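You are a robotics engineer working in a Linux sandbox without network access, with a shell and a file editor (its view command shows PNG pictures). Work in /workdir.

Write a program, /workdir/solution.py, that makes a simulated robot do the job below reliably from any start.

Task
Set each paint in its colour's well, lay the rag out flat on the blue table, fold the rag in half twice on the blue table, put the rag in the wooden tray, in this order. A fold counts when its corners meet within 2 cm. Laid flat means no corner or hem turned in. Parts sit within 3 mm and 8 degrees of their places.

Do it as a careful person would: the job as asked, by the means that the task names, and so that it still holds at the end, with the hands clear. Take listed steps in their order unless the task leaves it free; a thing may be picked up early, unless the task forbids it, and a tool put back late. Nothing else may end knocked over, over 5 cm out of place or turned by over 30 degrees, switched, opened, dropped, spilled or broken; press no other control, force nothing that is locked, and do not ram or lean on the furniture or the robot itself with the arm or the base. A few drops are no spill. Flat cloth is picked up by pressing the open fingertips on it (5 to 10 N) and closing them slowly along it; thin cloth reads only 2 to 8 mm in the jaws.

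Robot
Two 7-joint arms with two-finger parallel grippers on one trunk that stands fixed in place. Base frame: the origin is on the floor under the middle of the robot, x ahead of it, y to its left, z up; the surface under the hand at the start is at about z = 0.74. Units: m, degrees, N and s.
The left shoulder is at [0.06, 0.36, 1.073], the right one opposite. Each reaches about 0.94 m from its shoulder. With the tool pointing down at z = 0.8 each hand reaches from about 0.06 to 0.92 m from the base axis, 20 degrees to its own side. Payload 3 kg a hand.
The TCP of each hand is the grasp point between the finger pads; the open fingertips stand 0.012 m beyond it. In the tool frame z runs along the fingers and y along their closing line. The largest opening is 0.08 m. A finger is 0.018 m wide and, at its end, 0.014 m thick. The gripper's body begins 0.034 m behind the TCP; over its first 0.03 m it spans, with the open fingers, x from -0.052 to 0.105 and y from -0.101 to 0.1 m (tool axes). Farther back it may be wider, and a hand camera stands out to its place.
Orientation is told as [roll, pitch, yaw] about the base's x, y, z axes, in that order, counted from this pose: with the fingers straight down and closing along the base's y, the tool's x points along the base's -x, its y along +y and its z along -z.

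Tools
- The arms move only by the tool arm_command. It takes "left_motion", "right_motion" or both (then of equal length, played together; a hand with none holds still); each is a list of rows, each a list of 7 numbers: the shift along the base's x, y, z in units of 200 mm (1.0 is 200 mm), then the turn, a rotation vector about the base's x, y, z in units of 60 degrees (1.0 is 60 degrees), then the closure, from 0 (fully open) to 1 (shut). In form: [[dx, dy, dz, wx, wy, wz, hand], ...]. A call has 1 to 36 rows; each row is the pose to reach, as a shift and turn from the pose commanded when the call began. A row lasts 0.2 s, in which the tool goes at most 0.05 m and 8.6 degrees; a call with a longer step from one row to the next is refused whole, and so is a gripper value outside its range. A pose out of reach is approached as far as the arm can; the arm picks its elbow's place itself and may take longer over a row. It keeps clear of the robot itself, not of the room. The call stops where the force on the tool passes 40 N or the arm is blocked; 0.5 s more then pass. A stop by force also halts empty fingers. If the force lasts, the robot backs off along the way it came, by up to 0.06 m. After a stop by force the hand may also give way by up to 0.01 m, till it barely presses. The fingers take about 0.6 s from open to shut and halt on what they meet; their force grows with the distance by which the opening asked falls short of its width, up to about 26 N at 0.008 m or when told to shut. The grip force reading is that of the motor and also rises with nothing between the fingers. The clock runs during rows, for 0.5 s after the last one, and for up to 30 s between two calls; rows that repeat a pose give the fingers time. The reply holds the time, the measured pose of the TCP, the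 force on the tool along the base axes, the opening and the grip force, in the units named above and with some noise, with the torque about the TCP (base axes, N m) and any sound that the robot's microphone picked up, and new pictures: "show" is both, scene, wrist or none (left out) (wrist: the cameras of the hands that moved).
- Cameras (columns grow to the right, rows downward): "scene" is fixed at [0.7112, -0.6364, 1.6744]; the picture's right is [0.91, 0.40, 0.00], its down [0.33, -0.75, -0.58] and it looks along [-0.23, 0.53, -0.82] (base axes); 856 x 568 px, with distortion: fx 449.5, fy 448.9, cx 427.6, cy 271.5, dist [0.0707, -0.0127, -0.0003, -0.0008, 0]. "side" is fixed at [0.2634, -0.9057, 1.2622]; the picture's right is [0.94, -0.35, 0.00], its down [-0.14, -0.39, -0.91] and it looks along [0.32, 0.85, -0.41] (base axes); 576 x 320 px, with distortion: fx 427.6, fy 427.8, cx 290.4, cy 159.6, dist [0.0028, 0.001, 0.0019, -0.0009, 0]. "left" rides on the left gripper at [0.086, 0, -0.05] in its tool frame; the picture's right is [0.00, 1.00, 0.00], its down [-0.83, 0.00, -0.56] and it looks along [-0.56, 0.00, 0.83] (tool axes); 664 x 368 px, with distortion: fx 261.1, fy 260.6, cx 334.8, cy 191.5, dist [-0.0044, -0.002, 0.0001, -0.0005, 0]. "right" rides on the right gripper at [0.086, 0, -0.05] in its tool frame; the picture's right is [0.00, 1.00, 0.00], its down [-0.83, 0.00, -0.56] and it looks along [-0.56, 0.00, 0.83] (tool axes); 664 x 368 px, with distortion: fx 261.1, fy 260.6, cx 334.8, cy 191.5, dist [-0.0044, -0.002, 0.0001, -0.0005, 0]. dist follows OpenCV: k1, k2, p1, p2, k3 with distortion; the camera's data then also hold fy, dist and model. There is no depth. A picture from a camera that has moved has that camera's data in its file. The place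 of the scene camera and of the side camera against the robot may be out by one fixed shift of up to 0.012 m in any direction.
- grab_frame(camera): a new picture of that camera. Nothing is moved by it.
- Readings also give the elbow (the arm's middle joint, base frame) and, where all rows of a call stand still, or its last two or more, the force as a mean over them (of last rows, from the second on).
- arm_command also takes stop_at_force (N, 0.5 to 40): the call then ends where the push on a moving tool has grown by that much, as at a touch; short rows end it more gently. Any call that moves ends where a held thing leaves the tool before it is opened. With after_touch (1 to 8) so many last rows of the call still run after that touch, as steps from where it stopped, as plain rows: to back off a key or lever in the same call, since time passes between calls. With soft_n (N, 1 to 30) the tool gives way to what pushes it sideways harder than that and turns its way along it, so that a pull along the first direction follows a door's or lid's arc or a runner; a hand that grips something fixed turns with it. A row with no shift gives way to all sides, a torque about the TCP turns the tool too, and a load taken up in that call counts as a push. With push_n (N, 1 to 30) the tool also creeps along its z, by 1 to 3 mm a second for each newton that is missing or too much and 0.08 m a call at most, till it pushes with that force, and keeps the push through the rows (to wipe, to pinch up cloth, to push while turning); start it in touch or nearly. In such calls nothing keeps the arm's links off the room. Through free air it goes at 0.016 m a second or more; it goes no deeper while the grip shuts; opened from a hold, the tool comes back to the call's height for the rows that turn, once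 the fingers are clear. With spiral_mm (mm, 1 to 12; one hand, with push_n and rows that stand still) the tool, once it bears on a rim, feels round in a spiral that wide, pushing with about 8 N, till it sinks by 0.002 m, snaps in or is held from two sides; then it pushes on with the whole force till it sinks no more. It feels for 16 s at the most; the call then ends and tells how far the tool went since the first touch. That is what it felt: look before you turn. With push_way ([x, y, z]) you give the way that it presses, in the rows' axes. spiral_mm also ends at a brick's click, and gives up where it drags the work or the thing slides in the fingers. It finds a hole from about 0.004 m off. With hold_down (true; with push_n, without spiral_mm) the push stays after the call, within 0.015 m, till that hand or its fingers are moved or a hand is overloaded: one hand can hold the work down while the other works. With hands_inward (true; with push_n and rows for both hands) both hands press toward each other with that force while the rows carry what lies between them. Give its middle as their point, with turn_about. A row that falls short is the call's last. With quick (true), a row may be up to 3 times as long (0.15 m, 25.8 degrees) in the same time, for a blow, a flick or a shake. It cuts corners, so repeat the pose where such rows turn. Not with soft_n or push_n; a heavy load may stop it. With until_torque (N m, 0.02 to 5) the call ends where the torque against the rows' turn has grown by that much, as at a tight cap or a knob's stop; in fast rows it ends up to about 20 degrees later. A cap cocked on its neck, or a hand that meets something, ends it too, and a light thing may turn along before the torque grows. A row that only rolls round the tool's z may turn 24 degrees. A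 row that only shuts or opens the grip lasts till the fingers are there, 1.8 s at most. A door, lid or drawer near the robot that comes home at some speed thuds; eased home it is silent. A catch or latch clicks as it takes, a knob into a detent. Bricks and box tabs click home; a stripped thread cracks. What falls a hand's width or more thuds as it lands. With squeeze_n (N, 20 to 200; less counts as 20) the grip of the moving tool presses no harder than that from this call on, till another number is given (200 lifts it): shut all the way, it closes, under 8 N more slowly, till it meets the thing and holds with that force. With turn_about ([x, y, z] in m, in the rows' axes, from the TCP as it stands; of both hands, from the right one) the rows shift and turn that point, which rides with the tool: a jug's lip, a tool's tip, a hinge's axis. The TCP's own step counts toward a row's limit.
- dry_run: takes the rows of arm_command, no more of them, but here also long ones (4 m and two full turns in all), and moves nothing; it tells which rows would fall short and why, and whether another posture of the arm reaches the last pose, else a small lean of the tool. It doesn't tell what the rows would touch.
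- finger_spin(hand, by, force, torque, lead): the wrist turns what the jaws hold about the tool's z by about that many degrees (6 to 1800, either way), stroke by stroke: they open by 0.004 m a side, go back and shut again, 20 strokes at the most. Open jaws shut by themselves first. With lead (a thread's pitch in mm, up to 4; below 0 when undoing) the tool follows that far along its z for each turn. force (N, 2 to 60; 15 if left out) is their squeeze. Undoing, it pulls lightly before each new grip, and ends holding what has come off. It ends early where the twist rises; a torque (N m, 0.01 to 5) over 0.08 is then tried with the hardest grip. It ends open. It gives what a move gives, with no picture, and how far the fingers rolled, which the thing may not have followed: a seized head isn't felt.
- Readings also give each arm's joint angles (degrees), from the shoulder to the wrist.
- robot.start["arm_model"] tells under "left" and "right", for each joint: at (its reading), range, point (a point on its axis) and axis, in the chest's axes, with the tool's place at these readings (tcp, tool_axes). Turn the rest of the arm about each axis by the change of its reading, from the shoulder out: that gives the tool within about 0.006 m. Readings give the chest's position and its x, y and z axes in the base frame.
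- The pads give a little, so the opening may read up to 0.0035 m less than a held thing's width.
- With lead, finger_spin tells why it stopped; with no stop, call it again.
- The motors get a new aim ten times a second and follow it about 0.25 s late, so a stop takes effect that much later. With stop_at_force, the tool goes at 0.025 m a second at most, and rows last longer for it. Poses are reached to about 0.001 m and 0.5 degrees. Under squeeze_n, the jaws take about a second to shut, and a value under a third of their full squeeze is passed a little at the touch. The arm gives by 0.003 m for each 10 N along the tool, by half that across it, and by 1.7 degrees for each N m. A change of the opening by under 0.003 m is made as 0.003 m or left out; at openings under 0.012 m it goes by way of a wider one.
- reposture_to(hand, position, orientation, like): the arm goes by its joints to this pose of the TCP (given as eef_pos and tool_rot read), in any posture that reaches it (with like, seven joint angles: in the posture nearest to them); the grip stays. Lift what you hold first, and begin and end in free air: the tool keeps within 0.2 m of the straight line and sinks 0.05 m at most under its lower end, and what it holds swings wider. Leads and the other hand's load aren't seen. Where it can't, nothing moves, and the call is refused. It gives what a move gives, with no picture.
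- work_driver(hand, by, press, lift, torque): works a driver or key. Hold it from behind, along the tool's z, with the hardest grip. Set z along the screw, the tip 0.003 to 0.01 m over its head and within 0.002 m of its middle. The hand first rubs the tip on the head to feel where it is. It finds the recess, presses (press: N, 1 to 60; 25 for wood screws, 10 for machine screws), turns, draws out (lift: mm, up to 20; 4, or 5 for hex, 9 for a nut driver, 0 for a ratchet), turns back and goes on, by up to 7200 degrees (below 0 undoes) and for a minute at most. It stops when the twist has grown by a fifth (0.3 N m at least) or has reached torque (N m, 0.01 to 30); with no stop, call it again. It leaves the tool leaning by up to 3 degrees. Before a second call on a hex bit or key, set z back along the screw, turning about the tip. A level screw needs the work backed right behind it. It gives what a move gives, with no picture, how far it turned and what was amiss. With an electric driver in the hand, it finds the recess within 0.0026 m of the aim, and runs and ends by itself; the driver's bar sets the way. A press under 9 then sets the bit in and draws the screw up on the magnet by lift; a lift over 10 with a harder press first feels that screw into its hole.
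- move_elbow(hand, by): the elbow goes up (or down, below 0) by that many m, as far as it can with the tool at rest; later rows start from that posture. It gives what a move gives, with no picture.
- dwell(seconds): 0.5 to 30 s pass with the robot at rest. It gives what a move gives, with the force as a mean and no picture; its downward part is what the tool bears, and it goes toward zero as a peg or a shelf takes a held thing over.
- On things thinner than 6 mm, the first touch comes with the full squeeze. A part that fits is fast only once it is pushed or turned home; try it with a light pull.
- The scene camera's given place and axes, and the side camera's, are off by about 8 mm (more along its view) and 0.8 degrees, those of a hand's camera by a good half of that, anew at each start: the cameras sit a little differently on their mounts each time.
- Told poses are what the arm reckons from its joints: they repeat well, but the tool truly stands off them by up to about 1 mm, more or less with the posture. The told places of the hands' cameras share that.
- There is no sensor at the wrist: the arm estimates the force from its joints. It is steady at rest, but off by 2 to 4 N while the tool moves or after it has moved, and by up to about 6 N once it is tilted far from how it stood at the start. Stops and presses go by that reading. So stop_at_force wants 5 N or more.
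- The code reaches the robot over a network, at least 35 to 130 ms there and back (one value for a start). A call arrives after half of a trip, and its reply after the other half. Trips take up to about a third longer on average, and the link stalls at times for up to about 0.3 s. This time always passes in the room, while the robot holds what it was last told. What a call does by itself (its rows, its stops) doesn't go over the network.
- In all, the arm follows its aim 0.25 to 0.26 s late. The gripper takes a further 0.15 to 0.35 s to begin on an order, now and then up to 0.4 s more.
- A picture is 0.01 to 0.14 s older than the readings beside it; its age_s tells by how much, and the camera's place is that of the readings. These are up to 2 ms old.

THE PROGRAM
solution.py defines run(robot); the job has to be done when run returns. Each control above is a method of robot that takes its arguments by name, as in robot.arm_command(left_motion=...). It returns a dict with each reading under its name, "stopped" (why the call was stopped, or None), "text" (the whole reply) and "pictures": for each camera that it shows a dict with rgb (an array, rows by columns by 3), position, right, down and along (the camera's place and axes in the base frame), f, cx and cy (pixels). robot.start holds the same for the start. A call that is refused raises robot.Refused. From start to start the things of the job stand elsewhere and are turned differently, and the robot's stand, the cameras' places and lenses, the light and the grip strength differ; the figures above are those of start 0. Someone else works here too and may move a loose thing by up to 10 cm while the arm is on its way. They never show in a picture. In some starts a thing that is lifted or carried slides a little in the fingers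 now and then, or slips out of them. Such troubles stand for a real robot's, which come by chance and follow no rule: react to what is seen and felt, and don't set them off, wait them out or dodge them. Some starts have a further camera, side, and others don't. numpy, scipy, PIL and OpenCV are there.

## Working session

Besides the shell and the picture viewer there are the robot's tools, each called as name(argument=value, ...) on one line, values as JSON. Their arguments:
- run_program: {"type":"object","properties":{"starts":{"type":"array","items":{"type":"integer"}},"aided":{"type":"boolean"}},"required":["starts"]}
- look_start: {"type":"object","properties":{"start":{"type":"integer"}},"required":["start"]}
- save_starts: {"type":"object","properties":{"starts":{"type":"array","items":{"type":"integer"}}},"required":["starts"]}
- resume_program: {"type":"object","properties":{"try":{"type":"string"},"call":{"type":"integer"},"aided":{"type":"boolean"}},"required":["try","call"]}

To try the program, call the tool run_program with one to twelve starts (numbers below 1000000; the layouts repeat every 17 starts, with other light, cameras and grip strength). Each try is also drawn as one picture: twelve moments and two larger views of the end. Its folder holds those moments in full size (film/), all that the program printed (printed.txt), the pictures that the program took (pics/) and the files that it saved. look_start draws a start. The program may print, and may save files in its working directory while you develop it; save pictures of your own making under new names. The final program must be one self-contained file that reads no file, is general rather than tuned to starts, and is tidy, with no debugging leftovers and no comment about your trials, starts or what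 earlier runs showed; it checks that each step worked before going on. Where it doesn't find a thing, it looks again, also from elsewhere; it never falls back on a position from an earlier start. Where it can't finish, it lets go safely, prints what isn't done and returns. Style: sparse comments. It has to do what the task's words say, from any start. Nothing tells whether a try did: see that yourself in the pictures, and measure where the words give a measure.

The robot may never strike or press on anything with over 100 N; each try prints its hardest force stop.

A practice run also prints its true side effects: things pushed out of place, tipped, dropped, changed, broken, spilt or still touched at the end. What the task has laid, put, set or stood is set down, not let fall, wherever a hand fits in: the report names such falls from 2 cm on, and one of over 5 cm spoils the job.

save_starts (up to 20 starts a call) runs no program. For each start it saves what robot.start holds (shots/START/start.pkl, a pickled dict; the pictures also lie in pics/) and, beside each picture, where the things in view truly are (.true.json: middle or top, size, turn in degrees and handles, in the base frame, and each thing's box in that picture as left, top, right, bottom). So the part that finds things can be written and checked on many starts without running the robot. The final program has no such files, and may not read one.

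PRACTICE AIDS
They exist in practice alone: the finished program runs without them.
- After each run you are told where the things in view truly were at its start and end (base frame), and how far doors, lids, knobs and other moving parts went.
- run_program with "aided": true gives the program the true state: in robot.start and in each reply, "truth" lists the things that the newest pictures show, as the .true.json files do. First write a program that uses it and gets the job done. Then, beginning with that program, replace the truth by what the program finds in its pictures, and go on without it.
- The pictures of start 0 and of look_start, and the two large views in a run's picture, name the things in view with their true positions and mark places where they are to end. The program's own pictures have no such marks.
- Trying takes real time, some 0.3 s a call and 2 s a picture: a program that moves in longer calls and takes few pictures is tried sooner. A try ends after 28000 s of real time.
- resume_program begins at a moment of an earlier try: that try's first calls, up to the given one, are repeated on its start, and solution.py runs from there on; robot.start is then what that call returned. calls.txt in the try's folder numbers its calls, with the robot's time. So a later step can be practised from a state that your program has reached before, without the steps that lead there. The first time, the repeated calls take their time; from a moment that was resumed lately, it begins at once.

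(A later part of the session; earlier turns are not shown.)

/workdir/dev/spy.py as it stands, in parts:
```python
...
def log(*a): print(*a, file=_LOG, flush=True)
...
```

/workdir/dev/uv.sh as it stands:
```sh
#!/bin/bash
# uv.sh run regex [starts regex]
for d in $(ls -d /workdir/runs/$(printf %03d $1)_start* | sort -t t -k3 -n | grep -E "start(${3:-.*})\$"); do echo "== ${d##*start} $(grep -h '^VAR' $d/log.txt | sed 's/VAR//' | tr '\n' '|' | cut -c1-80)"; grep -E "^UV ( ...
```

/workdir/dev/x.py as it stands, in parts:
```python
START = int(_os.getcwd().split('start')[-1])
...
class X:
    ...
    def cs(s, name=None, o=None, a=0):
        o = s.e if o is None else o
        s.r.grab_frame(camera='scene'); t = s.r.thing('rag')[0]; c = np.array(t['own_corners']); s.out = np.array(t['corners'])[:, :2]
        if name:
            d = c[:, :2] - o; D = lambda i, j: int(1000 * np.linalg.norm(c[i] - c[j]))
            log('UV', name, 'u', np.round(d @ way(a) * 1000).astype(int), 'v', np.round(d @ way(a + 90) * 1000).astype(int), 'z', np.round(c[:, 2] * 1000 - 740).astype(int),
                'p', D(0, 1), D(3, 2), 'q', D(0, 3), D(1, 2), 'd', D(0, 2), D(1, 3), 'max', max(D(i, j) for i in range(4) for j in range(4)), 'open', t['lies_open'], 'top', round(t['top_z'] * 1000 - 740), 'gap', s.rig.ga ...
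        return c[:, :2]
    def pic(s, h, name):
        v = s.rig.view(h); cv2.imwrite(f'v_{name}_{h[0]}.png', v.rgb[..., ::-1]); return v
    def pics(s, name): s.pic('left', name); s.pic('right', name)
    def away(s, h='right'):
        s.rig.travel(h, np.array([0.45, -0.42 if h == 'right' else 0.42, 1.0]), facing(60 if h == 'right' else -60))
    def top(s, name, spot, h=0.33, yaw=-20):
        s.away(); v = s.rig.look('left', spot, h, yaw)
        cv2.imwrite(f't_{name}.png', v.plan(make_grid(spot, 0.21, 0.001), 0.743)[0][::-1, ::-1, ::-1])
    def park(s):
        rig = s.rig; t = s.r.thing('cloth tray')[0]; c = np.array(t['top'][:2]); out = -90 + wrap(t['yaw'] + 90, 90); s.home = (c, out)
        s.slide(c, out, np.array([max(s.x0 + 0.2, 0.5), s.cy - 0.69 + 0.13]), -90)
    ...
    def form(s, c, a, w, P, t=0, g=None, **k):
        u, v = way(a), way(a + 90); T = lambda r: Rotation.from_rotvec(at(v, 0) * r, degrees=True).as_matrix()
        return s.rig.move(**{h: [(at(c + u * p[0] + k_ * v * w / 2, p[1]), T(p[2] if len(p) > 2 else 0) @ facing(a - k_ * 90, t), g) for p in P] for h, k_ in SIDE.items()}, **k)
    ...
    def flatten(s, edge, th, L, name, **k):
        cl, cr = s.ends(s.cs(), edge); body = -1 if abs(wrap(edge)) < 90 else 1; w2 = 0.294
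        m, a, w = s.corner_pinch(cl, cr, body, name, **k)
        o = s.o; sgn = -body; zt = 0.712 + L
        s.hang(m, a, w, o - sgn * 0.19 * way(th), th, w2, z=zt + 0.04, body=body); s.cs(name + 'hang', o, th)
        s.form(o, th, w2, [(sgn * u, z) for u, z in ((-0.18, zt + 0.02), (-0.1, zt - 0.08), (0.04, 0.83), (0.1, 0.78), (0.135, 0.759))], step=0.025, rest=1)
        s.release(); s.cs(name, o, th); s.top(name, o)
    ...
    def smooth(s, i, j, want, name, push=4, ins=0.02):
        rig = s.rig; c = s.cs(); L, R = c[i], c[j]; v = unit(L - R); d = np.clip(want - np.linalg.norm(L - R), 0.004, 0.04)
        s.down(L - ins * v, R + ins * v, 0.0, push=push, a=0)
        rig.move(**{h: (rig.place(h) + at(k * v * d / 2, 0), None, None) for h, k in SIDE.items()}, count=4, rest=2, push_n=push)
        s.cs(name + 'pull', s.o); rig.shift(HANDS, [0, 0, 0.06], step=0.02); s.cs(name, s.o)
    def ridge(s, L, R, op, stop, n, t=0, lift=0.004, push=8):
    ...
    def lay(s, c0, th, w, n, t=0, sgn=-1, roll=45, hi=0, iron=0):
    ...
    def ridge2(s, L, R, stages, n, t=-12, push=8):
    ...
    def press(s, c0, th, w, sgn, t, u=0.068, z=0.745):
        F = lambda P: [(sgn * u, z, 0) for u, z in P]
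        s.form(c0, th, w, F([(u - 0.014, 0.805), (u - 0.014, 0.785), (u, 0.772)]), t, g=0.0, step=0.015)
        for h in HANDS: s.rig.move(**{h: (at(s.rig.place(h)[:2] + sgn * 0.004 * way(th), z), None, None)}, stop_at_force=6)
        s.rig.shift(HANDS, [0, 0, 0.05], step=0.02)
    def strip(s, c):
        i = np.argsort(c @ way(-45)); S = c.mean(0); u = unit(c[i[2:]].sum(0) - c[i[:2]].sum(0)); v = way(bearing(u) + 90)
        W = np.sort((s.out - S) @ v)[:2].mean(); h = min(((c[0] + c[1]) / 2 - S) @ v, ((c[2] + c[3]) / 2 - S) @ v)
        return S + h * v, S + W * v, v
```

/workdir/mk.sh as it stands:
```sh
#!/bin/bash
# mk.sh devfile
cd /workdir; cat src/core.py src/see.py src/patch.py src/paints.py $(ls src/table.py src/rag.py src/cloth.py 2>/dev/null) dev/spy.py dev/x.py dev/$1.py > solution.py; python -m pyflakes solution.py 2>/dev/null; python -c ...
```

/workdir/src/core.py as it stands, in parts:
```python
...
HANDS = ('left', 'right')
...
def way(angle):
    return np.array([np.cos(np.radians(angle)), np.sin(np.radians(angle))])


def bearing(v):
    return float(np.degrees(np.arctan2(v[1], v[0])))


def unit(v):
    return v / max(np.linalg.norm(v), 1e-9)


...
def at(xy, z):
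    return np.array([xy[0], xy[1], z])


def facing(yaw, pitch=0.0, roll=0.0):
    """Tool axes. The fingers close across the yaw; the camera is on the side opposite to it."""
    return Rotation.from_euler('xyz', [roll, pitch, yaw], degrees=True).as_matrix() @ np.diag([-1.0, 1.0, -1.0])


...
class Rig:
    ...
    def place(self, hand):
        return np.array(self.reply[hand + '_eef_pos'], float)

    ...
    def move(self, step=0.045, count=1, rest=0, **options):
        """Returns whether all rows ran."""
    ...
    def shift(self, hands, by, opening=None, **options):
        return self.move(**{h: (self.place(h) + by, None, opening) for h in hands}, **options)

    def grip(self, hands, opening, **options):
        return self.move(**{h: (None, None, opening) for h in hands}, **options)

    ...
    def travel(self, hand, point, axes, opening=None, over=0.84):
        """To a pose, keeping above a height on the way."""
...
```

```bash
cd /workdir && cat >> dev/x.py <<'E'
    def lay2(s, c0, th, w, n, t=-12, sgn=-1, roll=15, L=0.138, low=0.759, drag=0.02):
        rig = s.rig; F = lambda P: [(sgn * u, z, sgn * r) for u, z, r in P]; e = L - 0.085; z = 0.74 + L
        s.form(c0, th, w, F([(-0.15, z + 0.025, roll)]), t, step=0.03, rest=2); s.cs(n + 'hang', c0, th)
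        P = [(-0.135, z - 0.007, roll), (-0.06, z - 0.018, roll), (e - 0.06, 0.825, roll), (e - 0.03 - drag / 2, 0.795, min(roll, 30)), (e - drag, 0.772, 10)]
        s.form(c0, th, w, F(P), t, step=0.02, rest=1); s.cs(n + 'mid', c0, th)
        s.form(c0, th, w, F([(e - drag * 0.7, low, 4), (e, low, 4)]), t, step=0.01, rest=1); s.cs(n + 'laid', c0, th); s.pics(n + 'laid')
        rig.grip(HANDS, 0.022); rig.shift(HANDS, at(sgn * 0.008 * way(th), 0.055), step=0.02)
        s.cs(n, c0, th); return e
    def pat(s, c0, n, hold=1, g=0.03):
        rig = s.rig; c = s.cs(); mid = s.out.mean(0); b = way(45 + 90 * round((bearing(c.mean(0) - mid) - 45) / 90)); p = c @ b
        goal = c[np.argmin(p)]; start = goal + (p.max() - p.min() + 0.016) * b
        if hold:
            q = mid - 0.06 * b; rig.travel('right', at(q, 0.79), facing(90, -8), 0.0); rig.move(right=(at(q, 0.745), None, None), stop_at_force=6)
        else: s.away()
        yaw = bearing(-b); rig.travel('left', at(start, 0.775), facing(yaw), g); rig.move(left=(at(start, 0.745), None, None), stop_at_force=6)
        rig.move(left=(at(goal - 0.008 * b, rig.place('left')[2]), None, None), step=0.004, rest=1, push_n=4); s.cs(n + 'in', c0, 0); s.pic('left', n)
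        rig.shift(['left'], at(0.012 * b, 0.003)); rig.shift(HANDS, [0, 0, 0.06], step=0.02); s.cs(n, c0, 0)
E
cat > dev/q5.py <<'E'

def run(robot):
    x = X(robot); rig = x.rig; k = START // 17 % 12
    x.away('left'); x.park()
    x.flatten(0, 0, 0.32, 'A')
    x.smooth(3, 1, 0.456, 'S1'); x.smooth(0, 2, 0.450, 'S2')
    c = x.cs(); L, R = (c[0] + c[3]) / 2, (c[1] + c[2]) / 2; v = unit(L - R)
    w = x.ridge(L - 0.016 * v, R + 0.016 * v, 0.058, 0.024, 'F1', lift=0.002)
    c0 = x.o + [0, 0.03]; c = x.lay(c0, 45, w, 'F1', roll=25)
    H, W, v = x.strip(c); sgn, roll = [(-1, 15), (1, 15), (1, 40)][k % 3]; log('VAR', sgn, roll, 'press', k // 3 % 2, 'hold', k // 6)
    w = x.ridge2(H - 0.014 * v, W + 0.024 * v, [(0.06, 0.036, 0.004), (0.072, 0.036, 0.004)], 'F2')
    e = x.lay2(x.o, 0, w, 'F2', sgn=sgn, roll=roll)
    if k // 3 % 2:
        x.press(x.o, 0, w, sgn, -12, u=e + 0.026); x.cs('F2iron', x.o, 0)
        x.top('F2', x.o, 0.28)
    else:
        x.form(x.o, 0, w, [(sgn * (e + 0.008), 0.81), (sgn * (e + 0.008), 0.761)], -12, g=0.045, step=0.015); x.pics('T0')
        x.form(x.o, 0, w, [(sgn * (e - 0.002), 0.761)], -12, g=0.013, count=4); rig.grip(HANDS, 0, squeeze_n=26); x.cs('Tshut', x.o, 0)
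        x.form(x.o, 0, w, [(sgn * (e - 0.02), 0.83), (0, 0.91)], -12, step=0.025)
        x.lay2(x.o, 0, w, 'T', sgn=sgn, roll=roll)
    if sgn < 0: x.pat(x.o, 'P', k // 6)
    x.top('P', x.o, 0.28)
E
./mk.sh q5
```

```text
(no output)
```

run_program(starts=[6,23,40,57,74,91,108,125,142,159,176,193], aided=true)

```text
start 6: the program ran to its end; ended at 212 s after 163 calls; force stops 0; side effects: cloth tray was pushed out of place; picture: runs/043_start6/film.png
truly, at the start (base frame, m): enamel palette middle [0.499, 0.372, 0.745], turned 59.0 degrees; paint pan middle [0.314, 0.455, 0.751], turned -86.0 degrees; paint pan middle [0.321, 0.362, 0.751], turned -81.0 degrees; paint pan middle [0.307, 0.547, 0.751], turned -91.0 degrees; paint pan middle [0.31, 0.501, 0.751], turned -81.0 degrees; paint pan middle [0.317, 0.408, 0.751], turned -91.0 degrees; rag middle [0.467, 0.144, 0.75], its own corners [[0.326, 0.244, 0.741], [0.329, 0.07, 0.744], [0.614, 0.023, 0.741], [0.604, 0.235, 0.741]], 59% lying open; blue table top [0.595, 0.14, 0.74], turned 90.0 degrees; cloth tray top [0.512, -0.154, 0.745], turned -74.0 degrees; wooden tray middle [0.512, -0.154, 0.755], turned -74.0 degrees; grey paint tray middle [0.314, 0.455, 0.745], turned -86.0 degrees
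truly, at the end (base frame, m): enamel palette middle [0.499, 0.372, 0.745], turned 59.0 degrees; paint pan middle [0.314, 0.455, 0.751], turned -86.0 degrees; paint pan middle [0.321, 0.362, 0.751], turned -81.0 degrees; paint pan middle [0.307, 0.547, 0.751], turned -91.0 degrees; paint pan middle [0.31, 0.501, 0.751], turned -81.0 degrees; paint pan middle [0.317, 0.408, 0.751], turned -91.0 degrees; rag middle [0.55, -0.069, 0.749], its own corners [[0.636, -0.088, 0.741], [0.646, -0.049, 0.741], [0.651, -0.038, 0.741], [0.587, -0.079, 0.741]], 26% lying open; blue table top [0.595, 0.14, 0.74], turned 90.0 degrees; cloth tray top [0.5, -0.418, 0.745], turned -90.0 degrees; wooden tray middle [0.5, -0.418, 0.755], turned -90.0 degrees

start 23: the program ran to its end; ended at 197 s after 153 calls; force stops 0; side effects: cloth tray was pushed out of place; picture: runs/043_start23/film.png
truly, at the start (base frame, m): enamel palette middle [0.499, 0.372, 0.745], turned 59.0 degrees; paint pan middle [0.314, 0.455, 0.751], turned -86.0 degrees; paint pan middle [0.32, 0.362, 0.751], turned -81.0 degrees; paint pan middle [0.307, 0.548, 0.751], turned -91.0 degrees; paint pan middle [0.31, 0.501, 0.751], turned -81.0 degrees; paint pan middle [0.317, 0.409, 0.751], turned -91.0 degrees; rag middle [0.467, 0.144, 0.75], its own corners [[0.325, 0.244, 0.741], [0.329, 0.07, 0.744], [0.614, 0.023, 0.741], [0.604, 0.236, 0.741]], 59% lying open; blue table top [0.595, 0.14, 0.74], turned 90.0 degrees; cloth tray top [0.512, -0.154, 0.745], turned -74.0 degrees; wooden tray middle [0.512, -0.154, 0.755], turned -74.0 degrees; grey paint tray middle [0.314, 0.455, 0.745], turned -86.0 degrees
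truly, at the end (base frame, m): enamel palette middle [0.499, 0.372, 0.745], turned 59.0 degrees; paint pan middle [0.314, 0.455, 0.751], turned -86.0 degrees; paint pan middle [0.32, 0.362, 0.751], turned -81.0 degrees; paint pan middle [0.307, 0.548, 0.751], turned -91.0 degrees; paint pan middle [0.31, 0.501, 0.751], turned -81.0 degrees; paint pan middle [0.317, 0.409, 0.751], turned -91.0 degrees; rag middle [0.582, -0.026, 0.758], its own corners [[0.492, -0.008, 0.741], [0.586, 0.039, 0.741], [0.618, 0.066, 0.741], [0.525, -0.006, 0.787]], 20% lying open; blue table top [0.595, 0.14, 0.74], turned 90.0 degrees; cloth tray top [0.501, -0.418, 0.745], turned -90.0 degrees; wooden tray middle [0.501, -0.418, 0.755], turned -90.0 degrees

start 40: the program ran to its end; ended at 189 s after 153 calls; force stops 0; side effects: cloth tray was pushed out of place; picture: runs/043_start40/film.png
truly, at the start (base frame, m): enamel palette middle [0.499, 0.372, 0.745], turned 59.0 degrees; paint pan middle [0.314, 0.455, 0.751], turned -86.0 degrees; paint pan middle [0.32, 0.362, 0.751], turned -81.0 degrees; paint pan middle [0.307, 0.548, 0.751], turned -91.0 degrees; paint pan middle [0.31, 0.501, 0.751], turned -81.0 degrees; paint pan middle [0.317, 0.409, 0.751], turned -91.0 degrees; rag middle [0.467, 0.144, 0.75], its own corners [[0.325, 0.244, 0.741], [0.329, 0.07, 0.744], [0.614, 0.023, 0.741], [0.604, 0.236, 0.741]], 59% lying open; blue table top [0.595, 0.14, 0.74], turned 90.0 degrees; cloth tray top [0.512, -0.154, 0.745], turned -74.0 degrees; wooden tray middle [0.512, -0.154, 0.755], turned -74.0 degrees; grey paint tray middle [0.314, 0.455, 0.745], turned -86.0 degrees
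truly, at the end (base frame, m): enamel palette middle [0.499, 0.372, 0.745], turned 59.0 degrees; paint pan middle [0.314, 0.455, 0.751], turned -86.0 degrees; paint pan middle [0.32, 0.362, 0.751], turned -81.0 degrees; paint pan middle [0.307, 0.548, 0.751], turned -91.0 degrees; paint pan middle [0.31, 0.501, 0.751], turned -81.0 degrees; paint pan middle [0.317, 0.409, 0.751], turned -91.0 degrees; rag middle [0.564, -0.048, 0.751], its own corners [[0.472, -0.094, 0.746], [0.548, 0.016, 0.741], [0.558, 0.024, 0.741], [0.528, 0.014, 0.757]], 26% lying open; blue table top [0.595, 0.14, 0.74], turned 90.0 degrees; cloth tray top [0.5, -0.419, 0.745], turned -90.0 degrees; wooden tray middle [0.5, -0.419, 0.755], turned -90.0 degrees

start 57: the program ran to its end; ended at 198 s after 153 calls; force stops 0; side effects: cloth tray was pushed out of place; picture: runs/043_start57/film.png
truly, at the start (base frame, m): enamel palette middle [0.499, 0.372, 0.745], turned 59.0 degrees; paint pan middle [0.314, 0.455, 0.751], turned -86.0 degrees; paint pan middle [0.321, 0.362, 0.751], turned -81.0 degrees; paint pan middle [0.307, 0.547, 0.751], turned -91.0 degrees; paint pan middle [0.31, 0.501, 0.751], turned -81.0 degrees; paint pan middle [0.317, 0.408, 0.751], turned -91.0 degrees; rag middle [0.467, 0.144, 0.75], its own corners [[0.326, 0.244, 0.741], [0.329, 0.07, 0.744], [0.614, 0.023, 0.741], [0.604, 0.235, 0.741]], 59% lying open; blue table top [0.595, 0.14, 0.74], turned 90.0 degrees; cloth tray top [0.512, -0.154, 0.745], turned -74.0 degrees; wooden tray middle [0.512, -0.154, 0.755], turned -74.0 degrees; grey paint tray middle [0.314, 0.455, 0.745], turned -86.0 degrees
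truly, at the end (base frame, m): enamel palette middle [0.499, 0.372, 0.745], turned 59.0 degrees; paint pan middle [0.314, 0.455, 0.751], turned -86.0 degrees; paint pan middle [0.321, 0.362, 0.751], turned -81.0 degrees; paint pan middle [0.307, 0.547, 0.751], turned -91.0 degrees; paint pan middle [0.31, 0.501, 0.751], turned -81.0 degrees; paint pan middle [0.317, 0.408, 0.751], turned -91.0 degrees; rag middle [0.582, -0.009, 0.745], its own corners [[0.665, 0.055, 0.741], [0.668, 0.056, 0.742], [0.662, 0.064, 0.741], [0.648, 0.063, 0.742]], 27% lying open; blue table top [0.595, 0.14, 0.74], turned 90.0 degrees; cloth tray top [0.499, -0.419, 0.745], turned -90.0 degrees; wooden tray middle [0.499, -0.419, 0.755], turned -90.0 degrees

start 74: the program ran to its end; ended at 186 s after 143 calls; force stops 0; side effects: cloth tray was pushed out of place; picture: runs/043_start74/film.png
truly, at the start (base frame, m): enamel palette middle [0.499, 0.372, 0.745], turned 59.0 degrees; paint pan middle [0.314, 0.455, 0.751], turned -86.0 degrees; paint pan middle [0.321, 0.362, 0.751], turned -81.0 degrees; paint pan middle [0.307, 0.547, 0.751], turned -91.0 degrees; paint pan middle [0.31, 0.501, 0.751], turned -81.0 degrees; paint pan middle [0.317, 0.408, 0.751], turned -91.0 degrees; rag middle [0.467, 0.144, 0.75], its own corners [[0.326, 0.244, 0.741], [0.329, 0.07, 0.744], [0.614, 0.023, 0.741], [0.604, 0.235, 0.741]], 59% lying open; blue table top [0.595, 0.14, 0.74], turned 90.0 degrees; cloth tray top [0.512, -0.154, 0.745], turned -74.0 degrees; wooden tray middle [0.512, -0.154, 0.755], turned -74.0 degrees; grey paint tray middle [0.314, 0.455, 0.745], turned -86.0 degrees
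truly, at the end (base frame, m): enamel palette middle [0.499, 0.372, 0.745], turned 59.0 degrees; paint pan middle [0.314, 0.455, 0.751], turned -86.0 degrees; paint pan middle [0.321, 0.362, 0.751], turned -81.0 degrees; paint pan middle [0.307, 0.547, 0.751], turned -91.0 degrees; paint pan middle [0.31, 0.501, 0.751], turned -81.0 degrees; paint pan middle [0.317, 0.408, 0.751], turned -91.0 degrees; rag middle [0.614, -0.013, 0.745], its own corners [[0.51, 0.04, 0.745], [0.54, 0.059, 0.741], [0.558, 0.074, 0.746], [0.534, 0.054, 0.745]], 30% lying open; blue table top [0.595, 0.14, 0.74], turned 90.0 degrees; cloth tray top [0.5, -0.418, 0.745], turned -90.0 degrees; wooden tray middle [0.5, -0.418, 0.755], turned -90.0 degrees

start 91: the program ran to its end; ended at 191 s after 143 calls; force stops 0; side effects: cloth tray was pushed out of place; picture: runs/043_start91/film.png
truly, at the start (base frame, m): enamel palette middle [0.499, 0.372, 0.745], turned 59.0 degrees; paint pan middle [0.314, 0.455, 0.751], turned -86.0 degrees; paint pan middle [0.32, 0.362, 0.751], turned -81.0 degrees; paint pan middle [0.307, 0.548, 0.751], turned -91.0 degrees; paint pan middle [0.31, 0.501, 0.751], turned -81.0 degrees; paint pan middle [0.317, 0.409, 0.751], turned -91.0 degrees; rag middle [0.467, 0.144, 0.75], its own corners [[0.325, 0.244, 0.741], [0.329, 0.07, 0.744], [0.614, 0.023, 0.741], [0.604, 0.236, 0.741]], 59% lying open; blue table top [0.595, 0.14, 0.74], turned 90.0 degrees; cloth tray top [0.512, -0.154, 0.745], turned -74.0 degrees; wooden tray middle [0.512, -0.154, 0.755], turned -74.0 degrees; grey paint tray middle [0.314, 0.455, 0.745], turned -86.0 degrees
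truly, at the end (base frame, m): enamel palette middle [0.499, 0.372, 0.745], turned 59.0 degrees; paint pan middle [0.314, 0.455, 0.751], turned -86.0 degrees; paint pan middle [0.32, 0.362, 0.751], turned -81.0 degrees; paint pan middle [0.307, 0.548, 0.751], turned -91.0 degrees; paint pan middle [0.31, 0.501, 0.751], turned -81.0 degrees; paint pan middle [0.317, 0.409, 0.751], turned -91.0 degrees; rag middle [0.612, -0.002, 0.745], its own corners [[0.527, 0.068, 0.75], [0.54, 0.076, 0.743], [0.545, 0.084, 0.743], [0.544, 0.07, 0.745]], 28% lying open; blue table top [0.595, 0.14, 0.74], turned 90.0 degrees; cloth tray top [0.5, -0.418, 0.745], turned -90.0 degrees; wooden tray middle [0.5, -0.418, 0.755], turned -90.0 degrees

start 108: the program ran to its end; ended at 215 s after 164 calls; force stops 0; side effects: cloth tray was pushed out of place; picture: runs/043_start108/film.png
truly, at the start (base frame, m): enamel palette middle [0.499, 0.372, 0.745], turned 59.0 degrees; paint pan middle [0.314, 0.455, 0.751], turned -86.0 degrees; paint pan middle [0.32, 0.362, 0.751], turned -81.0 degrees; paint pan middle [0.307, 0.548, 0.751], turned -91.0 degrees; paint pan middle [0.31, 0.501, 0.751], turned -81.0 degrees; paint pan middle [0.317, 0.409, 0.751], turned -91.0 degrees; rag middle [0.467, 0.144, 0.75], its own corners [[0.325, 0.244, 0.741], [0.329, 0.07, 0.744], [0.614, 0.023, 0.741], [0.604, 0.236, 0.741]], 59% lying open; blue table top [0.595, 0.14, 0.74], turned 90.0 degrees; cloth tray top [0.512, -0.154, 0.745], turned -74.0 degrees; wooden tray middle [0.512, -0.154, 0.755], turned -74.0 degrees; grey paint tray middle [0.314, 0.455, 0.745], turned -86.0 degrees
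truly, at the end (base frame, m): enamel palette middle [0.499, 0.372, 0.745], turned 59.0 degrees; paint pan middle [0.314, 0.455, 0.751], turned -86.0 degrees; paint pan middle [0.32, 0.362, 0.751], turned -81.0 degrees; paint pan middle [0.307, 0.548, 0.751], turned -91.0 degrees; paint pan middle [0.31, 0.501, 0.751], turned -81.0 degrees; paint pan middle [0.317, 0.409, 0.751], turned -91.0 degrees; rag middle [0.605, -0.023, 0.747], its own corners [[0.704, 0.001, 0.755], [0.702, 0.0, 0.756], [0.669, 0.07, 0.741], [0.693, 0.004, 0.752]], 28% lying open; blue table top [0.595, 0.14, 0.74], turned 90.0 degrees; cloth tray top [0.5, -0.419, 0.745], turned -90.0 degrees; wooden tray middle [0.5, -0.419, 0.755], turned -90.0 degrees

start 125: the program ran to its end; ended at 202 s after 153 calls; force stops 0; side effects: cloth tray was pushed out of place; picture: runs/043_start125/film.png
truly, at the start (base frame, m): enamel palette middle [0.499, 0.372, 0.745], turned 59.0 degrees; paint pan middle [0.314, 0.455, 0.751], turned -86.0 degrees; paint pan middle [0.32, 0.362, 0.751], turned -81.0 degrees; paint pan middle [0.307, 0.548, 0.751], turned -91.0 degrees; paint pan middle [0.31, 0.501, 0.751], turned -81.0 degrees; paint pan middle [0.317, 0.409, 0.751], turned -91.0 degrees; rag middle [0.467, 0.144, 0.75], its own corners [[0.325, 0.244, 0.741], [0.329, 0.07, 0.744], [0.614, 0.023, 0.741], [0.604, 0.236, 0.741]], 59% lying open; blue table top [0.595, 0.14, 0.74], turned 90.0 degrees; cloth tray top [0.512, -0.154, 0.745], turned -74.0 degrees; wooden tray middle [0.512, -0.154, 0.755], turned -74.0 degrees; grey paint tray middle [0.314, 0.455, 0.745], turned -86.0 degrees
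truly, at the end (base frame, m): enamel palette middle [0.499, 0.372, 0.745], turned 59.0 degrees; paint pan middle [0.314, 0.455, 0.751], turned -86.0 degrees; paint pan middle [0.32, 0.362, 0.751], turned -81.0 degrees; paint pan middle [0.307, 0.548, 0.751], turned -91.0 degrees; paint pan middle [0.31, 0.501, 0.751], turned -81.0 degrees; paint pan middle [0.317, 0.409, 0.751], turned -91.0 degrees; rag middle [0.57, -0.037, 0.755], its own corners [[0.5, -0.027, 0.746], [0.525, 0.027, 0.741], [0.522, 0.043, 0.741], [0.516, 0.015, 0.761]], 22% lying open; blue table top [0.595, 0.14, 0.74], turned 90.0 degrees; cloth tray top [0.502, -0.418, 0.745], turned -90.0 degrees; wooden tray middle [0.502, -0.418, 0.755], turned -90.0 degrees

start 142: the program ran to its end; ended at 197 s after 153 calls; force stops 0; side effects: cloth tray was pushed out of place; picture: runs/043_start142/film.png
truly, at the start (base frame, m): enamel palette middle [0.499, 0.372, 0.745], turned 59.0 degrees; paint pan middle [0.314, 0.455, 0.751], turned -86.0 degrees; paint pan middle [0.32, 0.362, 0.751], turned -81.0 degrees; paint pan middle [0.307, 0.548, 0.751], turned -91.0 degrees; paint pan middle [0.31, 0.501, 0.751], turned -81.0 degrees; paint pan middle [0.317, 0.409, 0.751], turned -91.0 degrees; rag middle [0.467, 0.144, 0.75], its own corners [[0.325, 0.244, 0.741], [0.329, 0.07, 0.744], [0.614, 0.023, 0.741], [0.604, 0.236, 0.741]], 59% lying open; blue table top [0.595, 0.14, 0.74], turned 90.0 degrees; cloth tray top [0.512, -0.154, 0.745], turned -74.0 degrees; wooden tray middle [0.512, -0.154, 0.755], turned -74.0 degrees; grey paint tray middle [0.314, 0.455, 0.745], turned -86.0 degrees
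truly, at the end (base frame, m): enamel palette middle [0.499, 0.372, 0.745], turned 59.0 degrees; paint pan middle [0.314, 0.455, 0.751], turned -86.0 degrees; paint pan middle [0.32, 0.362, 0.751], turned -81.0 degrees; paint pan middle [0.307, 0.548, 0.751], turned -91.0 degrees; paint pan middle [0.31, 0.501, 0.751], turned -81.0 degrees; paint pan middle [0.317, 0.409, 0.751], turned -91.0 degrees; rag middle [0.583, -0.036, 0.752], its own corners [[0.502, 0.01, 0.751], [0.568, -0.032, 0.741], [0.577, -0.007, 0.743], [0.511, 0.021, 0.741]], 22% lying open; blue table top [0.595, 0.14, 0.74], turned 90.0 degrees; cloth tray top [0.5, -0.418, 0.745], turned -90.0 degrees; wooden tray middle [0.5, -0.418, 0.755], turned -90.0 degrees

start 159: the program ran to its end; ended at 206 s after 154 calls; force stops 0; side effects: cloth tray was pushed out of place; picture: runs/043_start159/film.png
truly, at the start (base frame, m): enamel palette middle [0.499, 0.372, 0.745], turned 59.0 degrees; paint pan middle [0.314, 0.455, 0.751], turned -86.0 degrees; paint pan middle [0.32, 0.362, 0.751], turned -81.0 degrees; paint pan middle [0.307, 0.548, 0.751], turned -91.0 degrees; paint pan middle [0.31, 0.501, 0.751], turned -81.0 degrees; paint pan middle [0.317, 0.409, 0.751], turned -91.0 degrees; rag middle [0.467, 0.144, 0.75], its own corners [[0.325, 0.244, 0.741], [0.329, 0.07, 0.744], [0.614, 0.023, 0.741], [0.604, 0.236, 0.741]], 59% lying open; blue table top [0.595, 0.14, 0.74], turned 90.0 degrees; cloth tray top [0.512, -0.154, 0.745], turned -74.0 degrees; wooden tray middle [0.512, -0.154, 0.755], turned -74.0 degrees; grey paint tray middle [0.314, 0.455, 0.745], turned -86.0 degrees
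truly, at the end (base frame, m): enamel palette middle [0.499, 0.372, 0.745], turned 59.0 degrees; paint pan middle [0.314, 0.455, 0.751], turned -86.0 degrees; paint pan middle [0.32, 0.362, 0.751], turned -81.0 degrees; paint pan middle [0.307, 0.548, 0.751], turned -91.0 degrees; paint pan middle [0.31, 0.501, 0.751], turned -81.0 degrees; paint pan middle [0.317, 0.409, 0.751], turned -91.0 degrees; rag middle [0.58, -0.01, 0.744], its own corners [[0.662, 0.063, 0.741], [0.662, 0.062, 0.743], [0.662, 0.064, 0.746], [0.649, 0.06, 0.741]], 26% lying open; blue table top [0.595, 0.14, 0.74], turned 90.0 degrees; cloth tray top [0.5, -0.418, 0.745], turned -90.0 degrees; wooden tray middle [0.5, -0.418, 0.755], turned -90.0 degrees

start 176: the program ran to its end; ended at 182 s after 143 calls; force stops 0; side effects: cloth tray was pushed out of place; picture: runs/043_start176/film.png
truly, at the start (base frame, m): enamel palette middle [0.499, 0.372, 0.745], turned 59.0 degrees; paint pan middle [0.314, 0.455, 0.751], turned -86.0 degrees; paint pan middle [0.321, 0.362, 0.751], turned -81.0 degrees; paint pan middle [0.307, 0.547, 0.751], turned -91.0 degrees; paint pan middle [0.31, 0.501, 0.751], turned -81.0 degrees; paint pan middle [0.317, 0.408, 0.751], turned -91.0 degrees; rag middle [0.467, 0.144, 0.75], its own corners [[0.326, 0.244, 0.741], [0.329, 0.07, 0.744], [0.614, 0.023, 0.741], [0.604, 0.235, 0.741]], 59% lying open; blue table top [0.595, 0.14, 0.74], turned 90.0 degrees; cloth tray top [0.512, -0.154, 0.745], turned -74.0 degrees; wooden tray middle [0.512, -0.154, 0.755], turned -74.0 degrees; grey paint tray middle [0.314, 0.455, 0.745], turned -86.0 degrees
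truly, at the end (base frame, m): enamel palette middle [0.499, 0.372, 0.745], turned 59.0 degrees; paint pan middle [0.314, 0.455, 0.751], turned -86.0 degrees; paint pan middle [0.321, 0.362, 0.751], turned -81.0 degrees; paint pan middle [0.307, 0.547, 0.751], turned -91.0 degrees; paint pan middle [0.31, 0.501, 0.751], turned -81.0 degrees; paint pan middle [0.317, 0.408, 0.751], turned -91.0 degrees; rag middle [0.618, -0.01, 0.744], its own corners [[0.527, 0.055, 0.749], [0.533, 0.054, 0.744], [0.541, 0.064, 0.741], [0.542, 0.057, 0.746]], 27% lying open; blue table top [0.595, 0.14, 0.74], turned 90.0 degrees; cloth tray top [0.5, -0.417, 0.745], turned -90.0 degrees; wooden tray middle [0.5, -0.417, 0.755], turned -90.0 degrees

start 193: the program ran to its end; ended at 198 s after 143 calls; force stops 0; side effects: cloth tray was pushed out of place; picture: runs/043_start193/film.png
truly, at the start (base frame, m): enamel palette middle [0.499, 0.372, 0.745], turned 59.0 degrees; paint pan middle [0.314, 0.455, 0.751], turned -86.0 degrees; paint pan middle [0.32, 0.362, 0.751], turned -81.0 degrees; paint pan middle [0.307, 0.548, 0.751], turned -91.0 degrees; paint pan middle [0.31, 0.501, 0.751], turned -81.0 degrees; paint pan middle [0.317, 0.409, 0.751], turned -91.0 degrees; rag middle [0.467, 0.144, 0.75], its own corners [[0.325, 0.244, 0.741], [0.329, 0.07, 0.744], [0.614, 0.023, 0.741], [0.604, 0.236, 0.741]], 59% lying open; blue table top [0.595, 0.14, 0.74], turned 90.0 degrees; cloth tray top [0.512, -0.154, 0.745], turned -74.0 degrees; wooden tray middle [0.512, -0.154, 0.755], turned -74.0 degrees; grey paint tray middle [0.314, 0.455, 0.745], turned -86.0 degrees
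truly, at the end (base frame, m): enamel palette middle [0.499, 0.372, 0.745], turned 59.0 degrees; paint pan middle [0.314, 0.455, 0.751], turned -86.0 degrees; paint pan middle [0.32, 0.362, 0.751], turned -81.0 degrees; paint pan middle [0.307, 0.548, 0.751], turned -91.0 degrees; paint pan middle [0.31, 0.501, 0.751], turned -81.0 degrees; paint pan middle [0.317, 0.409, 0.751], turned -91.0 degrees; rag middle [0.612, -0.004, 0.744], its own corners [[0.526, 0.066, 0.745], [0.53, 0.068, 0.741], [0.561, 0.089, 0.747], [0.545, 0.071, 0.743]], 28% lying open; blue table top [0.595, 0.14, 0.74], turned 90.0 degrees; cloth tray top [0.5, -0.419, 0.745], turned -90.0 degrees; wooden tray middle [0.5, -0.419, 0.755], turned -90.0 degrees
```

```bash
cd /workdir; dev/uv.sh 43 'F1|F2hang|F2mid|F2|F2iron|Thang|T|P'
```

```text
== 6  -1 15 press 0 hold 0|
F1 u [71 75 73 73] v [163 -156 -161 158] z [5 1 2 4] max 323 top 16 gap 266 266
F2hang u [140 168 169 147] v [57 61 67 57] z [17 19 27 33] max 32 top 185 gap 042 035
F2mid u [88 88 85 62] v [52 66 74 50] z [1 1 1 1] max 33 top 55 gap 042 035
F2 u [73 73 68 47] v [46 61 73 46] z [1 1 1 1] max 34 top 42 gap 224 218
Thang u [130 161 189 112] v [-32 0 2 -38] z [1 1 1 1] max 86 top 179 gap 0.0 054
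T u [86 94 100 35] v [-42 -2 11 -40] z [1 1 1 1] max 82 top 48 gap 221 214
P u [36 46 51 -13] v [-88 -49 -38 -79] z [1 1 1 1] max 76 top 45 gap 301 214
== 23  1 15 press 0 hold 0|
F1 u [72 75 72 74] v [163 -157 -160 153] z [6 1 2 3] max 322 top 16 gap 265 265
F2hang u [-174 -160 -144 -168] v [66 76 78 65] z [16 31 36 38] max 38 top 187 gap 0.004 039
F2mid u [-97 -77 -65 -77] v [64 74 85 64] z [8 4 6 5] max 38 top 55 gap 0.004 039
F2 u [-72 -52 -38 -53] v [72 80 90 71] z [8 4 7 5] max 38 top 27 gap 221 219
Thang u [-133 -59 -46 -214] v [-21 41 60 -18] z [1 1 1 24] max 186 top 164 gap 003 022
T u [-108 -14 18 -75] v [-8 39 66 -6] z [1 1 1 47] max 146 top 64 gap 223 222
== 40  1 40 press 0 hold 0|
F1 u [71 76 75 73] v [162 -156 -161 158] z [4 1 3 3] max 323 top 16 gap 265 265
F2hang u [-188 -176 -172 -185] v [60 62 63 55] z [37 35 33 44] max 18 top 189 gap 044 034
F2mid u [-76 -72 -72 -74] v [59 63 66 55] z [7 3 1 8] max 13 top 61 gap 044 034
F2 u [-62 -58 -58 -58] v [64 65 68 61] z [8 3 1 9] max 10 top 22 gap 216 216
Thang u [-167 -54 -45 -212] v [-75 16 26 -20] z [1 1 1 11] max 173 top 164 gap 0.0 021
T u [-128 -52 -42 -72] v [-94 16 24 14] z [6 1 1 17] max 146 top 36 gap 221 221
== 57  -1 15 press 1 hold 0|
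F1 u [74 76 74 76] v [161 -158 -161 156] z [6 1 2 5] max 321 top 16 gap 264 264
F2hang u [159 168 170 151] v [59 55 60 60] z [18 24 30 35] max 20 top 188 gap 0.004 037
F2mid u [85 84 80 62] v [64 63 69 65] z [1 3 5 1] max 23 top 58 gap 0.004 037
F2 u [70 70 66 48] v [61 58 64 63] z [1 3 4 1] max 22 top 30 gap 223 217
F2iron u [70 70 64 48] v [60 57 65 63] z [1 3 3 1] max 22 top 25 gap 0.0 0.0
P u [65 68 62 48] v [55 56 64 63] z [1 2 1 2] max 21 top 25 gap 301 0.0
== 74  1 15 press 1 hold 0|
F1 u [73 71 74 74] v [161 -159 -161 155] z [4 1 2 4] max 321 top 16 gap 264 264
F2hang u [-189 -170 -156 -172] v [27 57 68 41] z [5 25 37 30] max 61 top 187 gap 035 035
F2mid u [-111 -84 -67 -86] v [30 52 70 45] z [4 2 5 4] max 59 top 56 gap 035 035
F2 u [-91 -60 -42 -67] v [39 59 74 54] z [5 1 6 5] max 60 top 30 gap 216 218
F2iron u [-90 -60 -42 -66] v [40 59 74 54] z [5 1 6 5] max 58 top 32 gap 0.0 0.0
== 91  1 40 press 1 hold 0|
F1 u [72 76 74 74] v [163 -156 -159 155] z [6 1 2 4] max 321 top 16 gap 265 265
F2hang u [-195 -179 -168 -184] v [63 73 78 67] z [34 37 38 55] max 31 top 183 gap 041 036
F2mid u [-82 -71 -65 -62] v [70 78 85 72] z [10 3 3 5] max 23 top 58 gap 041 036
F2 u [-74 -60 -55 -57] v [69 77 84 71] z [10 3 2 5] max 25 top 28 gap 224 219
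F2iron u [-73 -60 -55 -56] v [68 76 84 70] z [10 3 3 5] max 25 top 26 gap 0.0 0.0
== 108  -1 15 press 0 hold 1|
F1 u [69 74 76 75] v [163 -157 -161 158] z [5 1 2 3] max 323 top 16 gap 265 265
F2hang u [150 169 167 157] v [61 64 73 65] z [17 27 32 33] max 25 top 187 gap 041 038
F2mid u [86 81 78 62] v [62 68 77 71] z [1 3 1 1] max 25 top 58 gap 041 038
F2 u [76 72 69 54] v [61 64 75 67] z [1 3 1 2] max 22 top 26 gap 218 0.022
Thang u [152 165 164 143] v [12 6 71 7] z [1 1 41 1] max 78 top 167 gap 023 061
T u [107 101 64 92] v [4 4 73 8] z [7 11 1 8] max 81 top 32 gap 223 223
 STOP stopped in row 12 (left hand): the arm was blocked (hand on something outside); the commanded pose is now the meas
P u [104 102 69 93] v [1 0 70 4] z [15 16 1 12] max 78 top 30 gap 304 0.0
== 125  1 15 press 0 hold 1|
F1 u [71 74 74 74] v [162 -157 -161 157] z [4 1 2 4] max 322 top 16 gap 265 265
F2hang u [-182 -153 -140 -173] v [59 86 87 67] z [21 55 53 48] max 59 top 188 gap 043 035
F2mid u [-87 -43 -40 -61] v [67 90 96 76] z [5 5 4 5] max 55 top 60 gap 043 035
F2 u [-75 -31 -29 -51] v [63 87 93 72] z [5 6 5 4] max 54 top 25 gap 215 218
Thang u [-102 -87 -102 -206] v [-19 36 51 -5] z [6 1 1 21] max 127 top 170 gap 0.0 023
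T u [-100 -75 -78 -84] v [-27 27 43 15] z [6 1 1 21] max 73 top 53 gap 218 222
== 142  1 40 press 0 hold 1|
F1 u [73 74 74 74] v [161 -158 -160 158] z [1 1 2 5] max 320 top 17 gap 265 265
F2hang u [-182 -180 -177 -189] v [64 64 67 61] z [23 24 25 34] max 16 top 176 gap 048 037
F2mid u [-91 -87 -83 -86] v [64 64 70 63] z [3 2 1 8] max 10 top 50 gap 048 037
F2 u [-73 -68 -63 -69] v [70 70 76 68] z [3 2 1 8] max 12 top 26 gap 218 221
Thang u [-159 -101 -99 -158] v [-9 -16 8 -13] z [1 1 5 4] max 62 top 167 gap 0.0 044
T u [-98 -32 -23 -89] v [10 -32 -7 21] z [11 1 3 1] max 78 top 33 gap 221 221
== 159  -1 15 press 1 hold 1|
F1 u [74 75 74 72] v [161 -157 -161 156] z [7 1 3 10] max 322 top 16 gap 265 265
F2hang u [159 171 176 153] v [71 71 71 68] z [30 34 34 38] max 23 top 188 gap 043 035
F2mid u [79 80 82 66] v [72 72 72 68] z [1 2 6 1] max 17 top 57 gap 043 035
F2 u [62 62 62 49] v [64 64 65 61] z [1 3 6 1] max 14 top 24 gap 0.022 217
F2iron u [62 62 61 49] v [63 62 64 60] z [1 3 6 1] max 13 top 23 gap 0.0 0.0
 TEXT left row 3 (row 3: the arm would meet the other arm; short by 0.005 m and 4.0 degrees)
P u [62 62 62 49] v [63 62 64 60] z [1 3 6 1] max 14 top 23 gap 0.03 0.0
== 176  1 15 press 1 hold 1|
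F1 u [74 76 74 75] v [163 -157 -159 157] z [5 1 2 4] max 321 top 16 gap 265 265
F2hang u [-181 -167 -162 -173] v [57 57 59 57] z [21 19 22 37] max 19 top 184 gap 044 039
F2mid u [-93 -88 -80 -77] v [59 58 66 61] z [9 3 1 6] max 16 top 53 gap 044 039
F2 u [-74 -69 -60 -59] v [56 56 65 58] z [9 3 1 6] max 18 top 28 gap 223 219
F2iron u [-73 -67 -59 -58] v [55 54 64 57] z [9 4 1 6] max 18 top 30 gap 0.0 0.0
== 193  1 40 press 1 hold 1|
F1 u [71 74 74 74] v [163 -156 -161 159] z [4 1 3 3] max 323 top 16 gap 265 265
F2hang u [-190 -175 -158 -182] v [58 63 63 59] z [25 22 24 43] max 32 top 179 gap 042 036
F2mid u [-87 -83 -53 -70] v [66 68 88 67] z [5 1 6 6] max 40 top 52 gap 042 036
F2 u [-75 -71 -39 -60] v [66 68 89 69] z [5 1 7 5] max 42 top 36 gap 221 222
F2iron u [-74 -70 -39 -55] v [66 68 89 71] z [5 1 7 3] max 41 top 35 gap 0.0 0.0
```

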